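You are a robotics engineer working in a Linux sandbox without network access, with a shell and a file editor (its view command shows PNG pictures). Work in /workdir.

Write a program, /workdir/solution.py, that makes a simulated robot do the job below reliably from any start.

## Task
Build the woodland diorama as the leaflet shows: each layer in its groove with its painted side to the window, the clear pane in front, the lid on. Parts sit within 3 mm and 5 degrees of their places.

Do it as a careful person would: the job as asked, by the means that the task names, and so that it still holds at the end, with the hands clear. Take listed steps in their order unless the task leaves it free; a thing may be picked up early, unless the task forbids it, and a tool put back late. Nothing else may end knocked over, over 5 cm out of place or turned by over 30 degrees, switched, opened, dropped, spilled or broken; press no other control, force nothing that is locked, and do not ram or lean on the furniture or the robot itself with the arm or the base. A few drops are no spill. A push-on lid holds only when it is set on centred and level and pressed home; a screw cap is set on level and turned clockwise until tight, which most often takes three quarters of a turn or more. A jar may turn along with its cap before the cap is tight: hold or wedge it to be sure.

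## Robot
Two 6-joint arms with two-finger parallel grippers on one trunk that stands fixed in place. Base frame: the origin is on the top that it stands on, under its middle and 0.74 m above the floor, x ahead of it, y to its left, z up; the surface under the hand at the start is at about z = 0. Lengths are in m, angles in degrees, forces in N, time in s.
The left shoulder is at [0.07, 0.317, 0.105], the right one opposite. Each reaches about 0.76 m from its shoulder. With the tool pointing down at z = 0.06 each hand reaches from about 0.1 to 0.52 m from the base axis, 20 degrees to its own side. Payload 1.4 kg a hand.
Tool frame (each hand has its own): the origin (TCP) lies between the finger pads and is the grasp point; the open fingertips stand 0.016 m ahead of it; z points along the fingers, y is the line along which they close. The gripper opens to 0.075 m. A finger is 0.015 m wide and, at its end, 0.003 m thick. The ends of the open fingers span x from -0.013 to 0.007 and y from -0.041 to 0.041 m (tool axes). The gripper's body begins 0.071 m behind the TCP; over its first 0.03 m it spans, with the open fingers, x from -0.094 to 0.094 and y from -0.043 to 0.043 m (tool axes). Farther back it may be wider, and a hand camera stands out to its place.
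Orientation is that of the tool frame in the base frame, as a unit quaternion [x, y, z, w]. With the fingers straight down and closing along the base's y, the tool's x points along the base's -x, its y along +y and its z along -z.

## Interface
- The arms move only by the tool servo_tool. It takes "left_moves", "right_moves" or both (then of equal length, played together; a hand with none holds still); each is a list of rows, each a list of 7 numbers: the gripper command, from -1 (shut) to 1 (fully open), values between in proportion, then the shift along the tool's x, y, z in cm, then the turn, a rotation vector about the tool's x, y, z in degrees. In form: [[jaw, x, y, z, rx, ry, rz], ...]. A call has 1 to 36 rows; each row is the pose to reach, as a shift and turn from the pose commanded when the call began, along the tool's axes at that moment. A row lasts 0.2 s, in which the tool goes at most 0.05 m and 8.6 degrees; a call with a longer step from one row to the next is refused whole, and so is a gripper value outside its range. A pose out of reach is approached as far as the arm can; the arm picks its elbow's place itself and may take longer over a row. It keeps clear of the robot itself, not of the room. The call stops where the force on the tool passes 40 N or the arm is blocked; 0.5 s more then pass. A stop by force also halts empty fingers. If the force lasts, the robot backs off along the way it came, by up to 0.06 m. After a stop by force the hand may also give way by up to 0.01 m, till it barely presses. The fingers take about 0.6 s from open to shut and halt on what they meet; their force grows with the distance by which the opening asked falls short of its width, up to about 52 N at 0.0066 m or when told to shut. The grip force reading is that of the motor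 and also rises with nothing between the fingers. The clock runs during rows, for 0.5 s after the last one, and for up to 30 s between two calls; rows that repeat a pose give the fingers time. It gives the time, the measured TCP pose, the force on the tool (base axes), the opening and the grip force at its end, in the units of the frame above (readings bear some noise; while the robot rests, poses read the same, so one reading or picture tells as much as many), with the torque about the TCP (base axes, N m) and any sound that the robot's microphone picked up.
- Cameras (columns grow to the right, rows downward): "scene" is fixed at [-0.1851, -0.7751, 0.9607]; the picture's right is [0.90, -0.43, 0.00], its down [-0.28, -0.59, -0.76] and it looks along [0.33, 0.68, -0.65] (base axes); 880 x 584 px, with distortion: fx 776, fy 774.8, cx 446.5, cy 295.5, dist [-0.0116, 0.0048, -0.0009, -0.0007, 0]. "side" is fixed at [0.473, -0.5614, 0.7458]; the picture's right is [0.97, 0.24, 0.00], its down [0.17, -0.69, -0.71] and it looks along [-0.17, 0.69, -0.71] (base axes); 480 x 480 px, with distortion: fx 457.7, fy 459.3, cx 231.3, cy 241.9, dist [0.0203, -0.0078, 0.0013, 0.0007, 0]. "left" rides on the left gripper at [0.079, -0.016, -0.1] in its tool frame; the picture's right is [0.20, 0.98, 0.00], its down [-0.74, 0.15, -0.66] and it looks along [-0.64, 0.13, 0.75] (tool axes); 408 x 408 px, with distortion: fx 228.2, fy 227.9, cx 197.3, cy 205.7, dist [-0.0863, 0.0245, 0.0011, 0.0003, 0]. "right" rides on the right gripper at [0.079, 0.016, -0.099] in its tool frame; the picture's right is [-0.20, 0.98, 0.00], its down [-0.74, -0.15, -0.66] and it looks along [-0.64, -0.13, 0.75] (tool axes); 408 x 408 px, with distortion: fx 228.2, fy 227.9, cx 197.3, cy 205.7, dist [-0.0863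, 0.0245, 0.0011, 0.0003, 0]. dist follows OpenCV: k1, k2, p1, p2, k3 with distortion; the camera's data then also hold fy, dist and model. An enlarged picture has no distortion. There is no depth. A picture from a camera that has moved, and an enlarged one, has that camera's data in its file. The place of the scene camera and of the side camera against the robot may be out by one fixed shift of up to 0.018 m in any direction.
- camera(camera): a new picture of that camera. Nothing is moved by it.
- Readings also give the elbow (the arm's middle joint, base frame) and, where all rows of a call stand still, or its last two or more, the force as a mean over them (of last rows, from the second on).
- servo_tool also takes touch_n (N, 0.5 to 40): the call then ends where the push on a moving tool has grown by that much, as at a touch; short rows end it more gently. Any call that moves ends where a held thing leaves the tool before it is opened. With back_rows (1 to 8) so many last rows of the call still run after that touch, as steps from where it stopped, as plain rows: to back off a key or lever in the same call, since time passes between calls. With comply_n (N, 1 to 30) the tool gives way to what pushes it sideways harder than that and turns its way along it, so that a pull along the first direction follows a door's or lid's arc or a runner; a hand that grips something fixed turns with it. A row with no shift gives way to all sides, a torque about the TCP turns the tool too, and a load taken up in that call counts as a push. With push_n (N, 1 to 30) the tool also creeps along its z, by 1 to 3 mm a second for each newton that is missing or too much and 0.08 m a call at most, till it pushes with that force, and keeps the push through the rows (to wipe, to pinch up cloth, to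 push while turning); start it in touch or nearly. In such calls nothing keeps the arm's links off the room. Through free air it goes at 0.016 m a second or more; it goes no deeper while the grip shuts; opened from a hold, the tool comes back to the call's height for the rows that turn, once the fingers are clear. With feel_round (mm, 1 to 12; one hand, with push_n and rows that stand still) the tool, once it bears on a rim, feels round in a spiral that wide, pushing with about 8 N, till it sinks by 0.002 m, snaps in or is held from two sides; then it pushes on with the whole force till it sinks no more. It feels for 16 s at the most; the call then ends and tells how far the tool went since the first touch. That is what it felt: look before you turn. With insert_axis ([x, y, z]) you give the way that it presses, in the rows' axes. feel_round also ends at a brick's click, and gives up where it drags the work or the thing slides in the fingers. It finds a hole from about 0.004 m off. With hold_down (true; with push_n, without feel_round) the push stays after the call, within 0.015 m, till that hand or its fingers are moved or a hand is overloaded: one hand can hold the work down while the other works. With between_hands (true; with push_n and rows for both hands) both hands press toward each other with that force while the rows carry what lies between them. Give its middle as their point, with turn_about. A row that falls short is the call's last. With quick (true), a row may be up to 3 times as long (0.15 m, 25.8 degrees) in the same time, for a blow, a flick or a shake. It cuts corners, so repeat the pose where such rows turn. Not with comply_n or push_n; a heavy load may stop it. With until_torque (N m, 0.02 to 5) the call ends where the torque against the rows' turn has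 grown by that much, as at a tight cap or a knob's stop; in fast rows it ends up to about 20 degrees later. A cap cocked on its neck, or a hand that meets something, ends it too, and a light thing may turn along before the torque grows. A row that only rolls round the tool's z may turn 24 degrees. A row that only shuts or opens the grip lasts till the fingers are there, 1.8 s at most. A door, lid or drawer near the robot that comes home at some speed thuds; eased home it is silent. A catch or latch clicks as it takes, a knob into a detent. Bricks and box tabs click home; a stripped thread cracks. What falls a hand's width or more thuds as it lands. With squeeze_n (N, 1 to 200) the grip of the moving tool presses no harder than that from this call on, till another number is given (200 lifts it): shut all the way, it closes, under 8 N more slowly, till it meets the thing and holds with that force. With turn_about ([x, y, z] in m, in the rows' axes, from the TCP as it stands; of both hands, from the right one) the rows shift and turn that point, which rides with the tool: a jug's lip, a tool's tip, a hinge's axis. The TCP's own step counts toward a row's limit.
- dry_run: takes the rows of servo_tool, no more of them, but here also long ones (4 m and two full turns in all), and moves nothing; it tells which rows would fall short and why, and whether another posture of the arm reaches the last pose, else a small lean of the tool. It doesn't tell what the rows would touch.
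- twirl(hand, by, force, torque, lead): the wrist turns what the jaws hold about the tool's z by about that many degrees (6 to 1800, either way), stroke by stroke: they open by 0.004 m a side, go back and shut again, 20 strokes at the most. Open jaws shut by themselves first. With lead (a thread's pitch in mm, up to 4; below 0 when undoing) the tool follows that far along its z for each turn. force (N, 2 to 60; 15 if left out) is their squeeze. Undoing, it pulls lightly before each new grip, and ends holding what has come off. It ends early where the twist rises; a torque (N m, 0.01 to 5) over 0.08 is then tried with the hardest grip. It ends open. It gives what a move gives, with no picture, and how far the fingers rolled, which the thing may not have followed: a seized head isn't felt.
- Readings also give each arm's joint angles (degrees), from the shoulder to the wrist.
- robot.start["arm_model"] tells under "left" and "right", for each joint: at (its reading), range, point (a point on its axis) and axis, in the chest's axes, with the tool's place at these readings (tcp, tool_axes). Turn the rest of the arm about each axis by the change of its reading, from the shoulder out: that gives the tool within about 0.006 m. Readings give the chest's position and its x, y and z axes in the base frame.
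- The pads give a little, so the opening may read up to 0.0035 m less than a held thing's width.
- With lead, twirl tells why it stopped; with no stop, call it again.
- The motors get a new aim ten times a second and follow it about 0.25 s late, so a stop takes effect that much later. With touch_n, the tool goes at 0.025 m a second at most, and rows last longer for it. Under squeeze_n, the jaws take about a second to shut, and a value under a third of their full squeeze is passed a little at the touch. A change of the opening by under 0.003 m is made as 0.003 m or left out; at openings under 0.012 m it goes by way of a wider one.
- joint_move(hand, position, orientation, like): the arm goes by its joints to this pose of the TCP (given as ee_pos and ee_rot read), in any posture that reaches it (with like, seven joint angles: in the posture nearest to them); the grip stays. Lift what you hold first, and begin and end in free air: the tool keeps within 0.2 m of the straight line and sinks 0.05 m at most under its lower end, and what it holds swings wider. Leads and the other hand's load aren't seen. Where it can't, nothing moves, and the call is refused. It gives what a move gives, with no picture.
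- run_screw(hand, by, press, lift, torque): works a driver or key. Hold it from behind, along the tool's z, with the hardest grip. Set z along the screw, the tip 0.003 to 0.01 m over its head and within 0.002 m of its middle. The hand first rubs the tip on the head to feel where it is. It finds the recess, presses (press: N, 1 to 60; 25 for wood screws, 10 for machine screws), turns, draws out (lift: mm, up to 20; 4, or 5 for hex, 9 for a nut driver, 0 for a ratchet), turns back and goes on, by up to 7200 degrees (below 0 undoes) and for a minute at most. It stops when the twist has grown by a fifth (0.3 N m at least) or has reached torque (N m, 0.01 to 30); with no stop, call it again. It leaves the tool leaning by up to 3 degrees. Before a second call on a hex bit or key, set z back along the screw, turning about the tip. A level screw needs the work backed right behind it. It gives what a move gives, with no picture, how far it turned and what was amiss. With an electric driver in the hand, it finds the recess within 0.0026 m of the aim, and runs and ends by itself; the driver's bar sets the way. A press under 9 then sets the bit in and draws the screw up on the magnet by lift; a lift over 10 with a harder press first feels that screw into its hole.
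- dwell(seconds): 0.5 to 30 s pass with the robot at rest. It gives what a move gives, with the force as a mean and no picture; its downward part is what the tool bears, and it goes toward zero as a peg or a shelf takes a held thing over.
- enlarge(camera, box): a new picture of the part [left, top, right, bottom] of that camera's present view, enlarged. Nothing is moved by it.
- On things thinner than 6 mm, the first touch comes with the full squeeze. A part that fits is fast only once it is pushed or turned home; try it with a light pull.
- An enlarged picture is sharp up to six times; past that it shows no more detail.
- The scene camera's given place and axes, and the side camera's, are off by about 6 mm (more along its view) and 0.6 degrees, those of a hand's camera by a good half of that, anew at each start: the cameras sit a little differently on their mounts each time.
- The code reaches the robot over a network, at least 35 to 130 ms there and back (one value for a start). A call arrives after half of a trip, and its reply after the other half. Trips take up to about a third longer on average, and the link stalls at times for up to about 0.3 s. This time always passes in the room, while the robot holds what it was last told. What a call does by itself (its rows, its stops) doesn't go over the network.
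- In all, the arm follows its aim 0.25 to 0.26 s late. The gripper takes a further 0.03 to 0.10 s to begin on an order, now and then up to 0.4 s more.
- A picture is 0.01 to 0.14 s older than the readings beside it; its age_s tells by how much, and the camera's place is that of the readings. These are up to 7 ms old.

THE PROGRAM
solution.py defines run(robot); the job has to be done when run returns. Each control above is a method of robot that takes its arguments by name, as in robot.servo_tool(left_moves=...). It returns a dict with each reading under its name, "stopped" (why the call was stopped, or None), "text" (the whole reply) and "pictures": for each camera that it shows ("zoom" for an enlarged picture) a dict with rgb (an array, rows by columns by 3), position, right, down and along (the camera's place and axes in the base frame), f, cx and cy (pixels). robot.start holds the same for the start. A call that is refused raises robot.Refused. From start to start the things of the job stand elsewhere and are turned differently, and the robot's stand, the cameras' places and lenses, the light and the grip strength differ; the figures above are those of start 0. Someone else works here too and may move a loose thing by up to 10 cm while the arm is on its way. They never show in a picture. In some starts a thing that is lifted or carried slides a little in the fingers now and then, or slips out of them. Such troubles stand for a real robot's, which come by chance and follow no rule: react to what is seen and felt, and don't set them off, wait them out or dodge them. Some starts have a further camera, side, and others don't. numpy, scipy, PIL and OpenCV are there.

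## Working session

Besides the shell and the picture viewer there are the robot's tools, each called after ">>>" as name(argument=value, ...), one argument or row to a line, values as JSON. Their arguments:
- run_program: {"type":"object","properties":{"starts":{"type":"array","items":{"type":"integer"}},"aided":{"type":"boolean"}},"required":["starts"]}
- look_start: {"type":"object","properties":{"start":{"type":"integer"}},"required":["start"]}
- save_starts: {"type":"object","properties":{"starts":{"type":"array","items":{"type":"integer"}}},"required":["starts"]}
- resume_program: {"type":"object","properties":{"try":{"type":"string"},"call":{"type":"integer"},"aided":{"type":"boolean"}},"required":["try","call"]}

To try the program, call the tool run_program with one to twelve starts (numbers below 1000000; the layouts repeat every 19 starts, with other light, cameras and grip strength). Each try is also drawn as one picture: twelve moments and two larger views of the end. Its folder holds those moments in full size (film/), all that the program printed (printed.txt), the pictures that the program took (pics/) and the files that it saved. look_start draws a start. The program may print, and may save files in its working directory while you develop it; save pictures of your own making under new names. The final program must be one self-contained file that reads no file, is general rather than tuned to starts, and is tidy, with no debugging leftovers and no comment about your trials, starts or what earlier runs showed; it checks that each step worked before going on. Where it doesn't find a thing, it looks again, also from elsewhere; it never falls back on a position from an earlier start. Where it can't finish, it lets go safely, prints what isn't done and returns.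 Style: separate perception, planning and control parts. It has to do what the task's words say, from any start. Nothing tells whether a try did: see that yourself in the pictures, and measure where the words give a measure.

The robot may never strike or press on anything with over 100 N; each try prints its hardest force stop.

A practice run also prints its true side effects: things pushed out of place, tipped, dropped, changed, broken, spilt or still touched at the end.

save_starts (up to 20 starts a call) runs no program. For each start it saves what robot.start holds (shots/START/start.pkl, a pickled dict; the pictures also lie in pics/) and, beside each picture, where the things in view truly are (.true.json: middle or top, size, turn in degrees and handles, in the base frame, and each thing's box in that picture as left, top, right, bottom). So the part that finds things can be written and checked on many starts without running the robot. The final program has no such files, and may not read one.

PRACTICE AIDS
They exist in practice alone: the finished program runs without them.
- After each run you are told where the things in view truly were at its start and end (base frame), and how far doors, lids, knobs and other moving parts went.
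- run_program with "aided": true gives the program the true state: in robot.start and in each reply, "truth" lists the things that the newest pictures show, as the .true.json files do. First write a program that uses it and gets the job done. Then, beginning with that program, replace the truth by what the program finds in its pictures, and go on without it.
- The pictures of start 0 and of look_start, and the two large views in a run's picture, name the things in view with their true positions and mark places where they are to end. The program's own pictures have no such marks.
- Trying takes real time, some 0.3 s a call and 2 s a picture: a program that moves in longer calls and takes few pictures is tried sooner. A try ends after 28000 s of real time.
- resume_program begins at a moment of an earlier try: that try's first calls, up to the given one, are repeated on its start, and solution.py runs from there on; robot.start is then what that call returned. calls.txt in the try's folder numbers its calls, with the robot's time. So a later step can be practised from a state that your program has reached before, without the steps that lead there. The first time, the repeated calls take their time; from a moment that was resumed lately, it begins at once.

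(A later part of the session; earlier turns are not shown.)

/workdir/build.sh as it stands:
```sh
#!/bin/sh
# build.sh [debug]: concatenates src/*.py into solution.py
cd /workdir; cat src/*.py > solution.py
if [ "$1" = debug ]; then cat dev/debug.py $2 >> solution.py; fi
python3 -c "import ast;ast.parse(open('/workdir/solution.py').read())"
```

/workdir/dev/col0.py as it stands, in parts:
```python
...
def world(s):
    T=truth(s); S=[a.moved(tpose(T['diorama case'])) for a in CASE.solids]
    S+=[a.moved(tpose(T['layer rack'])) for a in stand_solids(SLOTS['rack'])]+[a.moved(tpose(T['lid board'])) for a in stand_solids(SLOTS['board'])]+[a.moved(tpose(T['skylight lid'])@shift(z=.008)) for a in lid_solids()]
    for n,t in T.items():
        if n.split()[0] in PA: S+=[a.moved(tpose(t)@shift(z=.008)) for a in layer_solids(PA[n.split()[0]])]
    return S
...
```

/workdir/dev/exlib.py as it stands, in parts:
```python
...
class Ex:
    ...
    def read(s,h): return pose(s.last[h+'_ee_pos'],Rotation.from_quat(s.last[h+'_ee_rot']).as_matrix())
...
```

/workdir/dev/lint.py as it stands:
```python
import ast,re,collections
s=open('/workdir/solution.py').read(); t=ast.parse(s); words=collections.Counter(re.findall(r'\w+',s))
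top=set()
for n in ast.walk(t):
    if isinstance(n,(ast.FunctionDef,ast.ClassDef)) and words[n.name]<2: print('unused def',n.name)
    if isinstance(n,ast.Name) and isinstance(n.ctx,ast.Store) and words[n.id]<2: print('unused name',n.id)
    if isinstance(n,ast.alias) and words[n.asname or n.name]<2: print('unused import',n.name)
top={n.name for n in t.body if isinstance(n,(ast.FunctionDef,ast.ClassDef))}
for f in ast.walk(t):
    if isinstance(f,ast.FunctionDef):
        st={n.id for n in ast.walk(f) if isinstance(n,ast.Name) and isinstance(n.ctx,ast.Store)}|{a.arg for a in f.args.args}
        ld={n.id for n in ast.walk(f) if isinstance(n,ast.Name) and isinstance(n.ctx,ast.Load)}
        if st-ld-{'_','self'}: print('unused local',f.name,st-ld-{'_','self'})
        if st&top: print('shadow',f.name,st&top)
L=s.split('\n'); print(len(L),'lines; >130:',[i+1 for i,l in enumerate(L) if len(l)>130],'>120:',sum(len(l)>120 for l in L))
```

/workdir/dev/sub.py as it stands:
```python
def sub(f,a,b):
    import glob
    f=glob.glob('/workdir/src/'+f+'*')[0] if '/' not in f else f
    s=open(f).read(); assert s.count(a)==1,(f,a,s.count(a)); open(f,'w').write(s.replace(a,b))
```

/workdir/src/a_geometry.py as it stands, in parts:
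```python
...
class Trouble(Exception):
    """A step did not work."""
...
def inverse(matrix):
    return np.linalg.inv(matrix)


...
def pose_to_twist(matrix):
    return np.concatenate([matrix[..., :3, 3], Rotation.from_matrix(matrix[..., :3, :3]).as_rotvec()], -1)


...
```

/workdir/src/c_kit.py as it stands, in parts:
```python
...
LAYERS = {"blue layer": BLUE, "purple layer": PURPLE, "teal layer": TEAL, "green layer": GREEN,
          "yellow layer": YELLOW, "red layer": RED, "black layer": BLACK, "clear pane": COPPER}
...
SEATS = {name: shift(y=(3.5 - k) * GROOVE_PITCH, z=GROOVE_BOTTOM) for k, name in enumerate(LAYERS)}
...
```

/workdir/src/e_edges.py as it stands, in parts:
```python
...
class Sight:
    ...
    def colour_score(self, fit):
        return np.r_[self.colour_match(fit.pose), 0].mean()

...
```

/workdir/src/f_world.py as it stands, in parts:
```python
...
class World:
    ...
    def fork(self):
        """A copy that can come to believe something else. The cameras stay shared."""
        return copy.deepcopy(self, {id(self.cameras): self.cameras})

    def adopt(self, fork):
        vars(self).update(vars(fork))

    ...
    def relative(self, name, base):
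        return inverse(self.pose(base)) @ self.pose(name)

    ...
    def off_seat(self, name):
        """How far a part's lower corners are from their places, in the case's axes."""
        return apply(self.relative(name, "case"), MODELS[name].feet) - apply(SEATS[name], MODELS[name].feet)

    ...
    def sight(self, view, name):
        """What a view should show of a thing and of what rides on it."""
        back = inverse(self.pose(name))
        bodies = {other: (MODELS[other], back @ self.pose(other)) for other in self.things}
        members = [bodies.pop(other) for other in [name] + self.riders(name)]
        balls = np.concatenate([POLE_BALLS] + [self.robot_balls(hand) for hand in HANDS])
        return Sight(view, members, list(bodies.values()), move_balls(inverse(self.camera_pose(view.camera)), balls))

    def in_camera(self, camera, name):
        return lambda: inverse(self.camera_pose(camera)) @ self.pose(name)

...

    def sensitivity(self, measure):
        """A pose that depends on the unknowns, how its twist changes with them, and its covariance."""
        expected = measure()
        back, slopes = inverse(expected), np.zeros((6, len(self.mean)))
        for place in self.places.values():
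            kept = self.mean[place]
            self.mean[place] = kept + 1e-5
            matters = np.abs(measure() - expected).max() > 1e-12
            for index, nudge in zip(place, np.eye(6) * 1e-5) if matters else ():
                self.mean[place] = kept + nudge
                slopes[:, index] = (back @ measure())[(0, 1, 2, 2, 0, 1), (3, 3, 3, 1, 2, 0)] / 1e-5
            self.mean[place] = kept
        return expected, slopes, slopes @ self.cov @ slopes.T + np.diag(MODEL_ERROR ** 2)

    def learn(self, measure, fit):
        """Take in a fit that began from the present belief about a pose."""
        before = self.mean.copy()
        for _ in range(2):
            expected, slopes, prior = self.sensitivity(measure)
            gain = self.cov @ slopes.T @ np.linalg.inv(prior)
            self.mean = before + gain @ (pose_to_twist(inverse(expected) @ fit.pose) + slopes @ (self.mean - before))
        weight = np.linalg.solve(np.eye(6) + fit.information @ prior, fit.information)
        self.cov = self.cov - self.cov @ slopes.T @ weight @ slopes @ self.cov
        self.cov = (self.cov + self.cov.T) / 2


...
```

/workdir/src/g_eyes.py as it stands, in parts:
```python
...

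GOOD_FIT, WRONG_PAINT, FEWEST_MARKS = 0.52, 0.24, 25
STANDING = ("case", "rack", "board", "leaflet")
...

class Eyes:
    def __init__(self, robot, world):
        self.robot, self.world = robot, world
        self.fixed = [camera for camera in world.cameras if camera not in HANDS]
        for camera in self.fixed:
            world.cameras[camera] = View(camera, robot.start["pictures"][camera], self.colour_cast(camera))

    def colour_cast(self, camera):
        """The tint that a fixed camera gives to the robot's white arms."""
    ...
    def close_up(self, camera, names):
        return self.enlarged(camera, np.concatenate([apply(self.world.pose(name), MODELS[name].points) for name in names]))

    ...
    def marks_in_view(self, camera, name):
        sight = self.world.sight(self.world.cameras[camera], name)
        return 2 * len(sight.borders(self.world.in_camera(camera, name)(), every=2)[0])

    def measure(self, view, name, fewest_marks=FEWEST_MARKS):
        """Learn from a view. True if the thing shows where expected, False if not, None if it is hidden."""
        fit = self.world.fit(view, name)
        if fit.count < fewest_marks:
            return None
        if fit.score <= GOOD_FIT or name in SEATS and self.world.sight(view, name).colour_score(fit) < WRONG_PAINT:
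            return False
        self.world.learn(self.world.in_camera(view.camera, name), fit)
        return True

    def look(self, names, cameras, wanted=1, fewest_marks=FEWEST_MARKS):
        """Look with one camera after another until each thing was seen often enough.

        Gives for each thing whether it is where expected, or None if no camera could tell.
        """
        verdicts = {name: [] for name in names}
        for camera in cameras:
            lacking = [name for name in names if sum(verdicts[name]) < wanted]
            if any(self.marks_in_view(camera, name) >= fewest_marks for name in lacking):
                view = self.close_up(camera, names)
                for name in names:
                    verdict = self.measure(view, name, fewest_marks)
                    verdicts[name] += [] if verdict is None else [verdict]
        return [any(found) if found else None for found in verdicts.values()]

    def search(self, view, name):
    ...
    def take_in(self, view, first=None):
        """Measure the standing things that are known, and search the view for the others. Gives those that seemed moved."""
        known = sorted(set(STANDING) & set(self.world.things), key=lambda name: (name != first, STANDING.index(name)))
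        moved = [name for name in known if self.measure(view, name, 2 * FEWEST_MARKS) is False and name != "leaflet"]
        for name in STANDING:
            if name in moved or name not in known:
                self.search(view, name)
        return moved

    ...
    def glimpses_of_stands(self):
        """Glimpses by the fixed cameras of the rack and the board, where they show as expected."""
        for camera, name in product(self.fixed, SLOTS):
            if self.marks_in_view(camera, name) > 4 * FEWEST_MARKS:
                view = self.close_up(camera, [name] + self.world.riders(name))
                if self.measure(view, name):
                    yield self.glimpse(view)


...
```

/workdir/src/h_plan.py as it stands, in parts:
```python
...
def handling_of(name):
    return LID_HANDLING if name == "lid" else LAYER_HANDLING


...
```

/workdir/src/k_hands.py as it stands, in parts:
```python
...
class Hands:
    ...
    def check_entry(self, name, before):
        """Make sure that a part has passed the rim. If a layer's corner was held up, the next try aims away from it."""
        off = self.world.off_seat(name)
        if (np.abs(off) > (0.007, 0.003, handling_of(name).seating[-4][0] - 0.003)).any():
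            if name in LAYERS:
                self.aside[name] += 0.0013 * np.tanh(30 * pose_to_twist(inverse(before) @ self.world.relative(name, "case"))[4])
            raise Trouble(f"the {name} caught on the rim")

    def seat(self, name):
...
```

```bash
cd /workdir/dev && export OMP_NUM_THREADS=1 OPENBLAS_NUM_THREADS=1; python - <<'E'
exec(open('/workdir/dev/sub.py').read())
sub('g_','GOOD_FIT, WRONG_PAINT, FEWEST_MARKS = 0.52, 0.24, 25','GOOD_FIT, WRONG_PAINT, FEWEST_MARKS = 0.52, 0.1, 25')
sub('g_','''    def measure(self, view, name, fewest_marks=FEWEST_MARKS):
        """Learn from a view. True if the thing shows where expected, False if not, None if it is hidden."""
        fit = self.world.fit(view, name)
        if fit.count < fewest_marks:
            return None
        if fit.score <= GOOD_FIT or name in SEATS and self.world.sight(view, name).colour_score(fit) < WRONG_PAINT:
            return False
        self.world.learn(self.world.in_camera(view.camera, name), fit)
        return True

''','')
sub('g_','''class Eyes:''','''def measure(world, view, name, fewest_marks=FEWEST_MARKS):
    """Learn from a view. Gives the fit's score if the thing shows where expected, 0 if not, and NaN if it is hidden."""
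    fit = world.fit(view, name)
    if fit.count < fewest_marks:
        return np.nan
    if fit.score <= GOOD_FIT or name in SEATS and world.sight(view, name).colour_score(fit) < WRONG_PAINT:
        return 0.0
    world.learn(world.in_camera(view.camera, name), fit)
    return fit.score


class Eyes:''')
sub('g_','''        verdicts = {name: [] for name in names}
        for camera in cameras:
            lacking = [name for name in names if sum(verdicts[name]) < wanted]
            if any(self.marks_in_view(camera, name) >= fewest_marks for name in lacking):
                view = self.close_up(camera, names)
                for name in names:
                    verdict = self.measure(view, name, fewest_marks)
                    verdicts[name] += [] if verdict is None else [verdict]
        return [any(found) if found else None for found in verdicts.values()]
''','''        views, scores, trial = [], np.zeros((0, len(names))), self.world.fork()
        for camera in cameras:
            lacking = [name for name, column in zip(names, scores.T) if (column > 0).sum() < wanted]
            if any(self.marks_in_view(camera, name) >= fewest_marks for name in lacking):
                views.append(self.close_up(camera, names))
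                scores = np.r_[scores, [[measure(self.world, views[-1], name, fewest_marks) for name in names]]]
        if len(views) > 1:
            # A fit that settles on a wrong edge misleads the later ones, so the other order is tried too.
            others = np.array([[measure(trial, view, name, fewest_marks) for name in names] for view in views[::-1]])
            if np.nansum(others[::-1] - scores) > 0:
                self.world.adopt(trial)
                scores = others
        return [None if np.isnan(column).all() else bool((column > 0).any()) for column in scores.T]
''')
sub('g_','''if self.measure(view, name, 2 * FEWEST_MARKS) is False and name''','''if measure(self.world, view, name, 2 * FEWEST_MARKS) == 0 and name''')
sub('g_','''                if self.measure(view, name):''','''                if measure(self.world, view, name) > 0:''')
sub('k_','''        """Make sure that a part has passed the rim. If a layer's corner was held up, the next try aims away from it."""
        off = self.world.off_seat(name)
        if (np.abs(off) > (0.007, 0.003, handling_of(name).seating[-4][0] - 0.003)).any():
            if name in LAYERS:
                self.aside[name] += 0.0013 * np.tanh(30 * pose_to_twist(inverse(before) @ self.world.relative(name, "case"))[4])
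            raise Trouble(f"the {name} caught on the rim")
''','''        """Make sure that a part has passed the rim; from there the walls guide it.

        If a layer has swung because one corner was held up, the next try aims away from that corner.
        """
        off, swing = self.world.off_seat(name), pose_to_twist(inverse(before) @ self.world.relative(name, "case"))[4]
        if (np.abs(off[:, 1:]) > (0.003, handling_of(name).seating[-4][0] - 0.003)).any():
            self.aside[name] += 0.0013 * np.tanh(30 * swing) * (name in LAYERS)
            raise Trouble(f"the {name} caught on the rim")
        self.aside[name] = off[:, 0].mean() - off[:, 0].mean().clip(-0.002, 0.002)
''')
import re
s=open('/workdir/src/f_world.py').read()
s=s.replace('def sensitivity(self, measure)','def sensitivity(self, predict)').replace('def learn(self, measure, fit)','def learn(self, predict, fit)').replace('measure()','predict()').replace('self.sensitivity(measure)','self.sensitivity(predict)')
open('/workdir/src/f_world.py','w').write(s)
E
grep -n "measure\b" ../src/*.py | cut -c1-150; python t_279.py | tail -1; cd ..; ./build.sh && python dev/lint.py; ./build.sh debug
```

```text
../src/g_eyes.py:15:def measure(world, view, name, fewest_marks=FEWEST_MARKS):
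../src/g_eyes.py:72:                scores = np.r_[scores, [[measure(self.world, views[-1], name, fewest_marks) for name in names]]]
../src/g_eyes.py:75:            others = np.array([[measure(trial, view, name, fewest_marks) for name in names] for view in views[::-1]])
../src/g_eyes.py:133:        moved = [name for name in known if measure(self.world, view, name, 2 * FEWEST_MARKS) == 0 and name != "leaflet"]
../src/g_eyes.py:148:                if measure(self.world, view, name) > 0:
inspect  case[399 122   0]-116 rack[333 411   0]-70 board[ 363 -222    0]-92 leaflet[634  48   2]-91
unused def run
2863 lines; >130: [] >120: 38
```

>>> run_program(
  starts=[291,292,293,294,295,296,298,316,327],
)

```text
start 291: the program ran to its end; ended at 524 s after 302 calls; force stops 0; side effects: none; picture: runs/050_start291/film.png
truly, at the start (base frame, m): diorama case middle [0.365, 0.133, 0.062], turned -93.0 degrees; blue sky layer middle [0.355, 0.412, 0.058], turned -103.0 degrees; purple mountain layer middle [0.224, 0.443, 0.058], turned -103.0 degrees; teal hill layer middle [0.253, -0.211, 0.058], turned -109.0 degrees; green fir layer middle [0.443, 0.391, 0.058], turned -103.0 degrees; yellow fence layer middle [0.312, 0.422, 0.058], turned -103.0 degrees; red toadstool layer middle [0.399, 0.401, 0.058], turned -103.0 degrees; black bough layer middle [0.268, 0.432, 0.058], turned -103.0 degrees; clear pane middle [0.213, -0.198, 0.058], turned -109.0 degrees; skylight lid middle [0.369, -0.25, 0.036], turned -109.0 degrees; lid board middle [0.329, -0.237, 0.014], turned -109.0 degrees; floral paper pad middle [0.63, -0.325, 0.006], turned -88.0 degrees; layer rack middle [0.334, 0.417, 0.014], turned -103.0 degrees; door lever middle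 [-0.111, 0.772, 0.281], turned to -0.0 degrees (shut 0.0, open 40.0)
truly, at the end (base frame, m): diorama case middle [0.365, 0.133, 0.062], turned -93.0 degrees; blue sky layer middle [0.435, 0.13, 0.072], turned -93.0 degrees; purple mountain layer middle [0.415, 0.131, 0.072], turned -93.0 degrees; teal hill layer middle [0.395, 0.132, 0.072], turned -93.0 degrees; green fir layer middle [0.375, 0.134, 0.072], turned -93.0 degrees; yellow fence layer middle [0.355, 0.134, 0.072], turned -93.0 degrees; red toadstool layer middle [0.335, 0.135, 0.072], turned -93.0 degrees; black bough layer middle [0.315, 0.136, 0.072], turned -94.0 degrees; clear pane middle [0.295, 0.138, 0.072], turned -93.0 degrees; skylight lid middle [0.366, 0.134, 0.125], turned -93.0 degrees; layer rack middle [0.334, 0.417, 0.014], turned -103.0 degrees; lid board middle [0.329, -0.237, 0.014], turned -109.0 degrees; floral paper pad middle [0.63, -0.325, 0.006], turned -88.0 degrees; diorama leaflet middle [0.632, 0.094, 0.133], turned -90.0 degrees; ledger paper pad middle [0.63, 0.56, 0.006], turned -93.0 degrees
truly, parts that move: door lever turns from 0 (shut) to 40 (open) degrees: -0 at the start, -0 to -0 on the way, -0 at the end
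done=9 real=848 cpu=114 calls=302 case is not where it was expected. | case is not where it was expected.

start 292: the program ran to its end; ended at 588 s after 340 calls; force stops 0; side effects: none; picture: runs/050_start292/film.png
truly, at the start (base frame, m): diorama case middle [0.283, -0.258, 0.062], turned -82.0 degrees; blue sky layer middle [0.248, 0.076, 0.058], turned -81.0 degrees; purple mountain layer middle [0.115, 0.055, 0.058], turned -81.0 degrees; teal hill layer middle [0.186, -0.538, 0.058], turned -89.0 degrees; green fir layer middle [0.337, 0.091, 0.058], turned -81.0 degrees; yellow fence layer middle [0.204, 0.069, 0.058], turned -81.0 degrees; red toadstool layer middle [0.293, 0.083, 0.058], turned -81.0 degrees; black bough layer middle [0.159, 0.062, 0.058], turned -81.0 degrees; clear pane middle [0.144, -0.539, 0.058], turned -89.0 degrees; skylight lid middle [0.308, -0.536, 0.036], turned -89.0 degrees; diorama leaflet middle [0.525, -0.24, 0.133], turned -90.0 degrees; ledger paper pad middle [0.53, 0.26, 0.006], turned -93.0 degrees; layer rack middle [0.227, 0.073, 0.014], turned -81.0 degrees; lid board middle [0.266, -0.537, 0.014], turned -89.0 degrees; floral paper pad middle [0.53, -0.625, 0.006], turned -88.0 degrees
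truly, at the end (base frame, m): diorama case middle [0.283, -0.258, 0.062], turned -82.0 degrees; blue sky layer middle [0.352, -0.248, 0.072], turned -82.0 degrees; purple mountain layer middle [0.333, -0.252, 0.072], turned -82.0 degrees; teal hill layer middle [0.312, -0.254, 0.072], turned -82.0 degrees; green fir layer middle [0.293, -0.256, 0.072], turned -82.0 degrees; yellow fence layer middle [0.273, -0.259, 0.072], turned -82.0 degrees; red toadstool layer middle [0.253, -0.262, 0.072], turned -82.0 degrees; black bough layer middle [0.233, -0.265, 0.072], turned -82.0 degrees; clear pane middle [0.214, -0.268, 0.072], turned -82.0 degrees; skylight lid middle [0.282, -0.259, 0.125], turned -82.0 degrees; diorama leaflet middle [0.525, -0.24, 0.133], turned -90.0 degrees; ledger paper pad middle [0.53, 0.26, 0.006], turned -93.0 degrees; lid board middle [0.266, -0.537, 0.014], turned -89.0 degrees; layer rack middle [0.227, 0.073, 0.014], turned -81.0 degrees; floral paper pad middle [0.53, -0.625, 0.006], turned -88.0 degrees
done=9 real=945 cpu=102 calls=340 blue layer caught on rim.

start 293: the program ran to its end; ended at 585 s after 315 calls; force stops 0; side effects: none; picture: runs/050_start293/film.png
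truly, at the start (base frame, m): diorama case middle [0.4, 0.101, 0.062], turned -98.0 degrees; blue sky layer middle [0.318, 0.417, 0.058], turned -110.0 degrees; purple mountain layer middle [0.191, 0.464, 0.058], turned -110.0 degrees; teal hill layer middle [0.263, -0.216, 0.058], turned -93.0 degrees; green fir layer middle [0.402, 0.386, 0.058], turned -110.0 degrees; yellow fence layer middle [0.276, 0.433, 0.058], turned -110.0 degrees; red toadstool layer middle [0.36, 0.401, 0.058], turned -110.0 degrees; black bough layer middle [0.234, 0.448, 0.058], turned -110.0 degrees; clear pane middle [0.221, -0.214, 0.058], turned -93.0 degrees; skylight lid middle [0.385, -0.222, 0.036], turned -93.0 degrees; lid board middle [0.343, -0.22, 0.014], turned -93.0 degrees; layer rack middle [0.297, 0.425, 0.014], turned -110.0 degrees; floral paper pad middle [0.63, -0.325, 0.006], turned -88.0 degrees; door lever middle [-0.111, 0.772, 0.281], turned to -0.0 degrees (shut 0.0, open 40.0); diorama leaflet middle [0.63, 0.077, 0.133], turned -90.0 degrees
truly, at the end (base frame, m): diorama case middle [0.4, 0.101, 0.062], turned -98.0 degrees; blue sky layer middle [0.469, 0.091, 0.072], turned -97.0 degrees; purple mountain layer middle [0.45, 0.095, 0.072], turned -98.0 degrees; teal hill layer middle [0.431, 0.097, 0.072], turned -98.0 degrees; green fir layer middle [0.41, 0.1, 0.072], turned -97.0 degrees; yellow fence layer middle [0.39, 0.102, 0.072], turned -97.0 degrees; red toadstool layer middle [0.371, 0.104, 0.072], turned -98.0 degrees; black bough layer middle [0.351, 0.108, 0.072], turned -97.0 degrees; clear pane middle [0.331, 0.11, 0.072], turned -98.0 degrees; skylight lid middle [0.4, 0.1, 0.125], turned -98.0 degrees; layer rack middle [0.298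, 0.425, 0.014], turned -110.0 degrees; lid board middle [0.343, -0.22, 0.014], turned -93.0 degrees; floral paper pad middle [0.63, -0.325, 0.006], turned -88.0 degrees; diorama leaflet middle [0.63, 0.077, 0.133], turned -90.0 degrees; ledger paper pad middle [0.63, 0.56, 0.006], turned -93.0 degrees
truly, parts that move: door lever turns from 0 (shut) to 40 (open) degrees: -0 at the start, -0 to -0 on the way, -0 at the end
done=9 real=916 cpu=119 calls=315

start 294: the program ran to its end; ended at 608 s after 331 calls; force stops 0; side effects: none; picture: runs/050_start294/film.png
truly, at the start (base frame, m): diorama case middle [0.342, -0.234, 0.062], turned -84.0 degrees; blue sky layer middle [0.277, 0.084, 0.058], turned -71.0 degrees; purple mountain layer middle [0.15, 0.04, 0.058], turned -71.0 degrees; teal hill layer middle [0.202, -0.495, 0.058], turned -85.0 degrees; green fir layer middle [0.362, 0.114, 0.058], turned -71.0 degrees; yellow fence layer middle [0.235, 0.07, 0.058], turned -71.0 degrees; red toadstool layer middle [0.32, 0.099, 0.058], turned -71.0 degrees; black bough layer middle [0.192, 0.055, 0.058], turned -71.0 degrees; clear pane middle [0.16, -0.499, 0.058], turned -85.0 degrees; skylight lid middle [0.323, -0.485, 0.036], turned -85.0 degrees; lid board middle [0.281, -0.489, 0.014], turned -85.0 degrees; ledger paper pad middle [0.58, 0.31, 0.006], turned -93.0 degrees; layer rack middle [0.256, 0.077, 0.014], turned -71.0 degrees; floral paper pad middle [0.58, -0.575, 0.006], turned -88.0 degrees
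truly, at the end (base frame, m): diorama case middle [0.342, -0.234, 0.062], turned -84.0 degrees; blue sky layer middle [0.412, -0.227, 0.072], turned -84.0 degrees; purple mountain layer middle [0.392, -0.229, 0.072], turned -84.0 degrees; teal hill layer middle [0.372, -0.231, 0.072], turned -84.0 degrees; green fir layer middle [0.352, -0.233, 0.072], turned -84.0 degrees; yellow fence layer middle [0.332, -0.235, 0.072], turned -84.0 degrees; red toadstool layer middle [0.312, -0.237, 0.072], turned -84.0 degrees; black bough layer middle [0.292, -0.24, 0.072], turned -84.0 degrees; clear pane middle [0.273, -0.241, 0.072], turned -84.0 degrees; skylight lid middle [0.341, -0.235, 0.125], turned -84.0 degrees; lid board middle [0.281, -0.489, 0.014], turned -85.0 degrees; diorama leaflet middle [0.56, -0.162, 0.133], turned -90.0 degrees; ledger paper pad middle [0.58, 0.31, 0.006], turned -93.0 degrees; layer rack middle [0.257, 0.077, 0.014], turned -71.0 degrees; floral paper pad middle [0.58, -0.575, 0.006], turned -88.0 degrees
done=9 real=946 cpu=104 calls=331 stopped in row 9 (right hand): held thing left tool; command

start 295: the program ran to its end; ended at 501 s after 282 calls; force stops 0; side effects: none; picture: runs/050_start295/film.png
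truly, at the start (base frame, m): diorama case middle [0.373, 0.131, 0.062], turned -104.0 degrees; blue sky layer middle [0.336, 0.366, 0.058], turned -95.0 degrees; purple mountain layer middle [0.201, 0.378, 0.058], turned -95.0 degrees; teal hill layer middle [0.258, -0.214, 0.058], turned -111.0 degrees; green fir layer middle [0.425, 0.358, 0.058], turned -95.0 degrees; yellow fence layer middle [0.291, 0.37, 0.058], turned -95.0 degrees; red toadstool layer middle [0.38, 0.362, 0.058], turned -95.0 degrees; black bough layer middle [0.246, 0.374, 0.058], turned -95.0 degrees; clear pane middle [0.219, -0.199, 0.058], turned -111.0 degrees; skylight lid middle [0.372, -0.259, 0.036], turned -111.0 degrees; lid board middle [0.333, -0.243, 0.014], turned -111.0 degrees; layer rack middle [0.314, 0.368, 0.014], turned -95.0 degrees; floral paper pad middle [0.63, -0.325, 0.006], turned -88.0 degrees; door lever middle [-0.111, 0.772, 0.281], turned to -0.0 degrees (shut 0.0, open 40.0)
truly, at the end (base frame, m): diorama case middle [0.373, 0.131, 0.062], turned -104.0 degrees; blue sky layer middle [0.441, 0.114, 0.072], turned -104.0 degrees; purple mountain layer middle [0.421, 0.119, 0.072], turned -104.0 degrees; teal hill layer middle [0.403, 0.125, 0.072], turned -104.0 degrees; green fir layer middle [0.383, 0.13, 0.072], turned -104.0 degrees; yellow fence layer middle [0.364, 0.134, 0.072], turned -104.0 degrees; red toadstool layer middle [0.344, 0.139, 0.072], turned -104.0 degrees; black bough layer middle [0.325, 0.143, 0.072], turned -104.0 degrees; clear pane middle [0.306, 0.149, 0.072], turned -104.0 degrees; skylight lid middle [0.372, 0.131, 0.125], turned -104.0 degrees; layer rack middle [0.314, 0.368, 0.014], turned -95.0 degrees; lid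 board middle [0.332, -0.243, 0.014], turned -111.0 degrees; diorama leaflet middle [0.608, 0.179, 0.133], turned -91.0 degrees; floral paper pad middle [0.63, -0.325, 0.006], turned -88.0 degrees; ledger paper pad middle [0.63, 0.56, 0.006], turned -93.0 degrees
truly, parts that move: door lever turns from 0 (shut) to 40 (open) degrees: -0 at the start, -0 to -0 on the way, -0 at the end
done=9 real=809 cpu=102 calls=282

start 296: the program ran to its end; ended at 590 s after 327 calls; force stops 0; side effects: none; picture: runs/050_start296/film.png
truly, at the start (base frame, m): diorama case middle [0.244, -0.216, 0.062], turned -79.0 degrees; blue sky layer middle [0.283, 0.09, 0.058], turned -81.0 degrees; purple mountain layer middle [0.149, 0.069, 0.058], turned -81.0 degrees; teal hill layer middle [0.193, -0.479, 0.058], turned -104.0 degrees; green fir layer middle [0.372, 0.104, 0.058], turned -81.0 degrees; yellow fence layer middle [0.238, 0.083, 0.058], turned -81.0 degrees; red toadstool layer middle [0.327, 0.097, 0.058], turned -81.0 degrees; black bough layer middle [0.194, 0.076, 0.058], turned -81.0 degrees; clear pane middle [0.152, -0.468, 0.058], turned -104.0 degrees; skylight lid middle [0.311, -0.509, 0.036], turned -104.0 degrees; diorama leaflet middle [0.564, -0.155, 0.133], turned -86.0 degrees; ledger paper pad middle [0.58, 0.31, 0.006], turned -93.0 degrees; lid board middle [0.27, -0.499, 0.014], turned -104.0 degrees; layer rack middle [0.261, 0.086, 0.014], turned -81.0 degrees; floral paper pad middle [0.58, -0.575, 0.006], turned -88.0 degrees
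truly, at the end (base frame, m): diorama case middle [0.244, -0.216, 0.062], turned -79.0 degrees; blue sky layer middle [0.313, -0.202, 0.072], turned -79.0 degrees; purple mountain layer middle [0.294, -0.208, 0.072], turned -79.0 degrees; teal hill layer middle [0.273, -0.211, 0.072], turned -79.0 degrees; green fir layer middle [0.253, -0.214, 0.072], turned -79.0 degrees; yellow fence layer middle [0.234, -0.217, 0.072], turned -79.0 degrees; red toadstool layer middle [0.214, -0.221, 0.072], turned -79.0 degrees; black bough layer middle [0.195, -0.225, 0.072], turned -79.0 degrees; clear pane middle [0.175, -0.23, 0.072], turned -79.0 degrees; skylight lid middle [0.244, -0.216, 0.125], turned -79.0 degrees; lid board middle [0.27, -0.499, 0.014], turned -104.0 degrees; diorama leaflet middle [0.564, -0.155, 0.133], turned -86.0 degrees; ledger paper pad middle [0.58, 0.31, 0.006], turned -93.0 degrees; layer rack middle [0.261, 0.086, 0.014], turned -81.0 degrees; floral paper pad middle [0.58, -0.575, 0.006], turned -88.0 degrees
done=9 real=900 cpu=104 calls=327 black layer caught on rim.

start 298: the program ran to its end; ended at 659 s after 371 calls; force stops 0; side effects: none; picture: runs/050_start298/film.png
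truly, at the start (base frame, m): diorama case middle [0.389, 0.129, 0.062], turned -115.0 degrees; blue sky layer middle [0.338, 0.425, 0.058], turned -69.0 degrees; purple mountain layer middle [0.212, 0.376, 0.058], turned -69.0 degrees; teal hill layer middle [0.279, -0.213, 0.058], turned -91.0 degrees; green fir layer middle [0.422, 0.458, 0.058], turned -69.0 degrees; yellow fence layer middle [0.296, 0.409, 0.058], turned -69.0 degrees; red toadstool layer middle [0.38, 0.442, 0.058], turned -69.0 degrees; black bough layer middle [0.254, 0.393, 0.058], turned -69.0 degrees; clear pane middle [0.237, -0.212, 0.058], turned -91.0 degrees; skylight lid middle [0.401, -0.215, 0.036], turned -91.0 degrees; lid board middle [0.359, -0.214, 0.014], turned -91.0 degrees; layer rack middle [0.318, 0.417, 0.014], turned -69.0 degrees; floral paper pad middle [0.63, -0.325, 0.006], turned -88.0 degrees; door lever middle [-0.111, 0.772, 0.281], turned to -0.0 degrees (shut 0.0, open 40.0); diorama leaflet middle [0.625, 0.06, 0.133], turned -90.0 degrees
truly, at the end (base frame, m): diorama case middle [0.389, 0.129, 0.062], turned -115.0 degrees; blue sky layer middle [0.452, 0.099, 0.072], turned -115.0 degrees; purple mountain layer middle [0.434, 0.108, 0.072], turned -115.0 degrees; teal hill layer middle [0.417, 0.117, 0.072], turned -115.0 degrees; green fir layer middle [0.398, 0.125, 0.072], turned -115.0 degrees; yellow fence layer middle [0.38, 0.134, 0.072], turned -115.0 degrees; red toadstool layer middle [0.362, 0.142, 0.072], turned -115.0 degrees; black bough layer middle [0.343, 0.151, 0.072], turned -115.0 degrees; clear pane middle [0.325, 0.158, 0.072], turned -115.0 degrees; skylight lid middle [0.388, 0.129, 0.125], turned -115.0 degrees; layer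 rack middle [0.318, 0.417, 0.014], turned -69.0 degrees; lid board middle [0.359, -0.214, 0.014], turned -91.0 degrees; floral paper pad middle [0.63, -0.325, 0.006], turned -88.0 degrees; ledger paper pad middle [0.63, 0.56, 0.006], turned -93.0 degrees
truly, parts that move: door lever turns from 0 (shut) to 40 (open) degrees: -0 at the start, -0 to -0 on the way, -0 at the end
done=9 real=1017 cpu=107 calls=371

start 316: the program ran to its end; ended at 675 s after 367 calls; force stops 0; side effects: none; picture: runs/050_start316/film.png
truly, at the start (base frame, m): diorama case middle [0.256, 0.119, 0.062], turned -105.0 degrees; blue sky layer middle [0.367, 0.404, 0.058], turned -101.0 degrees; purple mountain layer middle [0.234, 0.428, 0.058], turned -101.0 degrees; teal hill layer middle [0.268, -0.198, 0.058], turned -92.0 degrees; green fir layer middle [0.455, 0.387, 0.058], turned -101.0 degrees; yellow fence layer middle [0.323, 0.412, 0.058], turned -101.0 degrees; red toadstool layer middle [0.411, 0.395, 0.058], turned -101.0 degrees; black bough layer middle [0.279, 0.42, 0.058], turned -101.0 degrees; clear pane middle [0.226, -0.197, 0.058], turned -92.0 degrees; skylight lid middle [0.39, -0.203, 0.036], turned -92.0 degrees; lid board middle [0.348, -0.201, 0.014], turned -92.0 degrees; layer rack middle [0.345, 0.408, 0.014], turned -101.0 degrees; floral paper pad middle [0.63, -0.325, 0.006], turned -88.0 degrees; door lever middle [-0.111, 0.772, 0.281], turned to -0.0 degrees (shut 0.0, open 40.0); diorama leaflet middle [0.627, 0.084, 0.133], turned -90.0 degrees
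truly, at the end (base frame, m): diorama case middle [0.256, 0.119, 0.062], turned -105.0 degrees; blue sky layer middle [0.324, 0.102, 0.072], turned -105.0 degrees; purple mountain layer middle [0.304, 0.106, 0.072], turned -105.0 degrees; teal hill layer middle [0.285, 0.111, 0.072], turned -105.0 degrees; green fir layer middle [0.266, 0.117, 0.072], turned -105.0 degrees; yellow fence layer middle [0.246, 0.121, 0.072], turned -105.0 degrees; red toadstool layer middle [0.226, 0.127, 0.072], turned -105.0 degrees; black bough layer middle [0.207, 0.132, 0.072], turned -105.0 degrees; clear pane middle [0.188, 0.137, 0.072], turned -105.0 degrees; skylight lid middle [0.255, 0.119, 0.125], turned -105.0 degrees; layer rack middle [0.345, 0.408, 0.014], turned -101.0 degrees; lid board middle [0.348, -0.201, 0.014], turned -92.0 degrees; floral paper pad middle [0.63, -0.325, 0.006], turned -88.0 degrees; diorama leaflet middle [0.627, 0.084, 0.133], turned -90.0 degrees; ledger paper pad middle [0.63, 0.56, 0.006], turned -93.0 degrees
truly, parts that move: door lever turns from 0 (shut) to 40 (open) degrees: -0 at the start, -0 to -0 on the way, -0 at the end
done=9 real=1034 cpu=130 calls=367 red layer is out of reach. | black layer is out of reach. | clear pane caught on rim. | clear pane caught on rim. | stopped in row 12 (right hand): held thing left tool; comman

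start 327: the program ran to its end; ended at 899 s after 414 calls; force stops 0; side effects: none; picture: runs/050_start327/film.png
truly, at the start (base frame, m): diorama case middle [0.396, -0.097, 0.082], turned 99.0 degrees; blue sky layer middle [0.304, 0.103, 0.058], turned -105.0 degrees; purple mountain layer middle [0.174, 0.138, 0.058], turned -105.0 degrees; teal hill layer middle [0.226, -0.435, 0.058], turned -87.0 degrees; green fir layer middle [0.392, 0.081, 0.058], turned -105.0 degrees; yellow fence layer middle [0.261, 0.115, 0.058], turned -105.0 degrees; red toadstool layer middle [0.348, 0.092, 0.058], turned -105.0 degrees; black bough layer middle [0.217, 0.126, 0.058], turned -105.0 degrees; clear pane middle [0.184, -0.437, 0.058], turned -87.0 degrees; skylight lid middle [0.348, -0.429, 0.036], turned -87.0 degrees; lid board middle [0.306, -0.431, 0.014], turned -87.0 degrees; ledger paper pad middle [0.58, 0.31, 0.006], turned -93.0 degrees; layer rack middle [0.283, 0.109, 0.014], turned -105.0 degrees; floral paper pad middle [0.58, -0.575, 0.006], turned -88.0 degrees
truly, at the end (base frame, m): diorama case middle [0.302, -0.139, 0.062], turned -88.0 degrees; blue sky layer middle [0.373, -0.138, 0.072], turned -88.0 degrees; purple mountain layer middle [0.353, -0.138, 0.072], turned -88.0 degrees; teal hill layer middle [0.333, -0.139, 0.072], turned -88.0 degrees; green fir layer middle [0.313, -0.138, 0.072], turned -88.0 degrees; yellow fence layer middle [0.293, -0.14, 0.072], turned -88.0 degrees; red toadstool layer middle [0.272, -0.14, 0.072], turned -88.0 degrees; black bough layer middle [0.252, -0.14, 0.072], turned -88.0 degrees; clear pane middle [0.233, -0.141, 0.072], turned -88.0 degrees; skylight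 lid middle [0.302, -0.139, 0.125], turned -88.0 degrees; lid board middle [0.306, -0.431, 0.014], turned -87.0 degrees; diorama leaflet middle [0.604, -0.22, 0.133], turned -90.0 degrees; ledger paper pad middle [0.58, 0.31, 0.006], turned -93.0 degrees; layer rack middle [0.283, 0.109, 0.014], turned -105.0 degrees; floral paper pad middle [0.58, -0.575, 0.006], turned -88.0 degrees
done=9 real=1317 cpu=242 calls=414
```

```bash
cd /workdir && cp -r src old/src_050 && ls runs | tail -15 && grep -n -i "not where\|setback" runs/050_start291/debug.txt | head -20; cat runs/050_start291/printed.txt | head -40
```

```text
049_start285
049_start286
049_start287
049_start288
049_start290
049_start297
050_start291
050_start292
050_start293
050_start294
050_start295
050_start296
050_start298
050_start316
050_start327
712:Setback: the case is not where it was expected.
759:Setback: the case is not where it was expected.
done=9 real=848 cpu=114 calls=302 case is not where it was expected. | case is not where it was expected.
```

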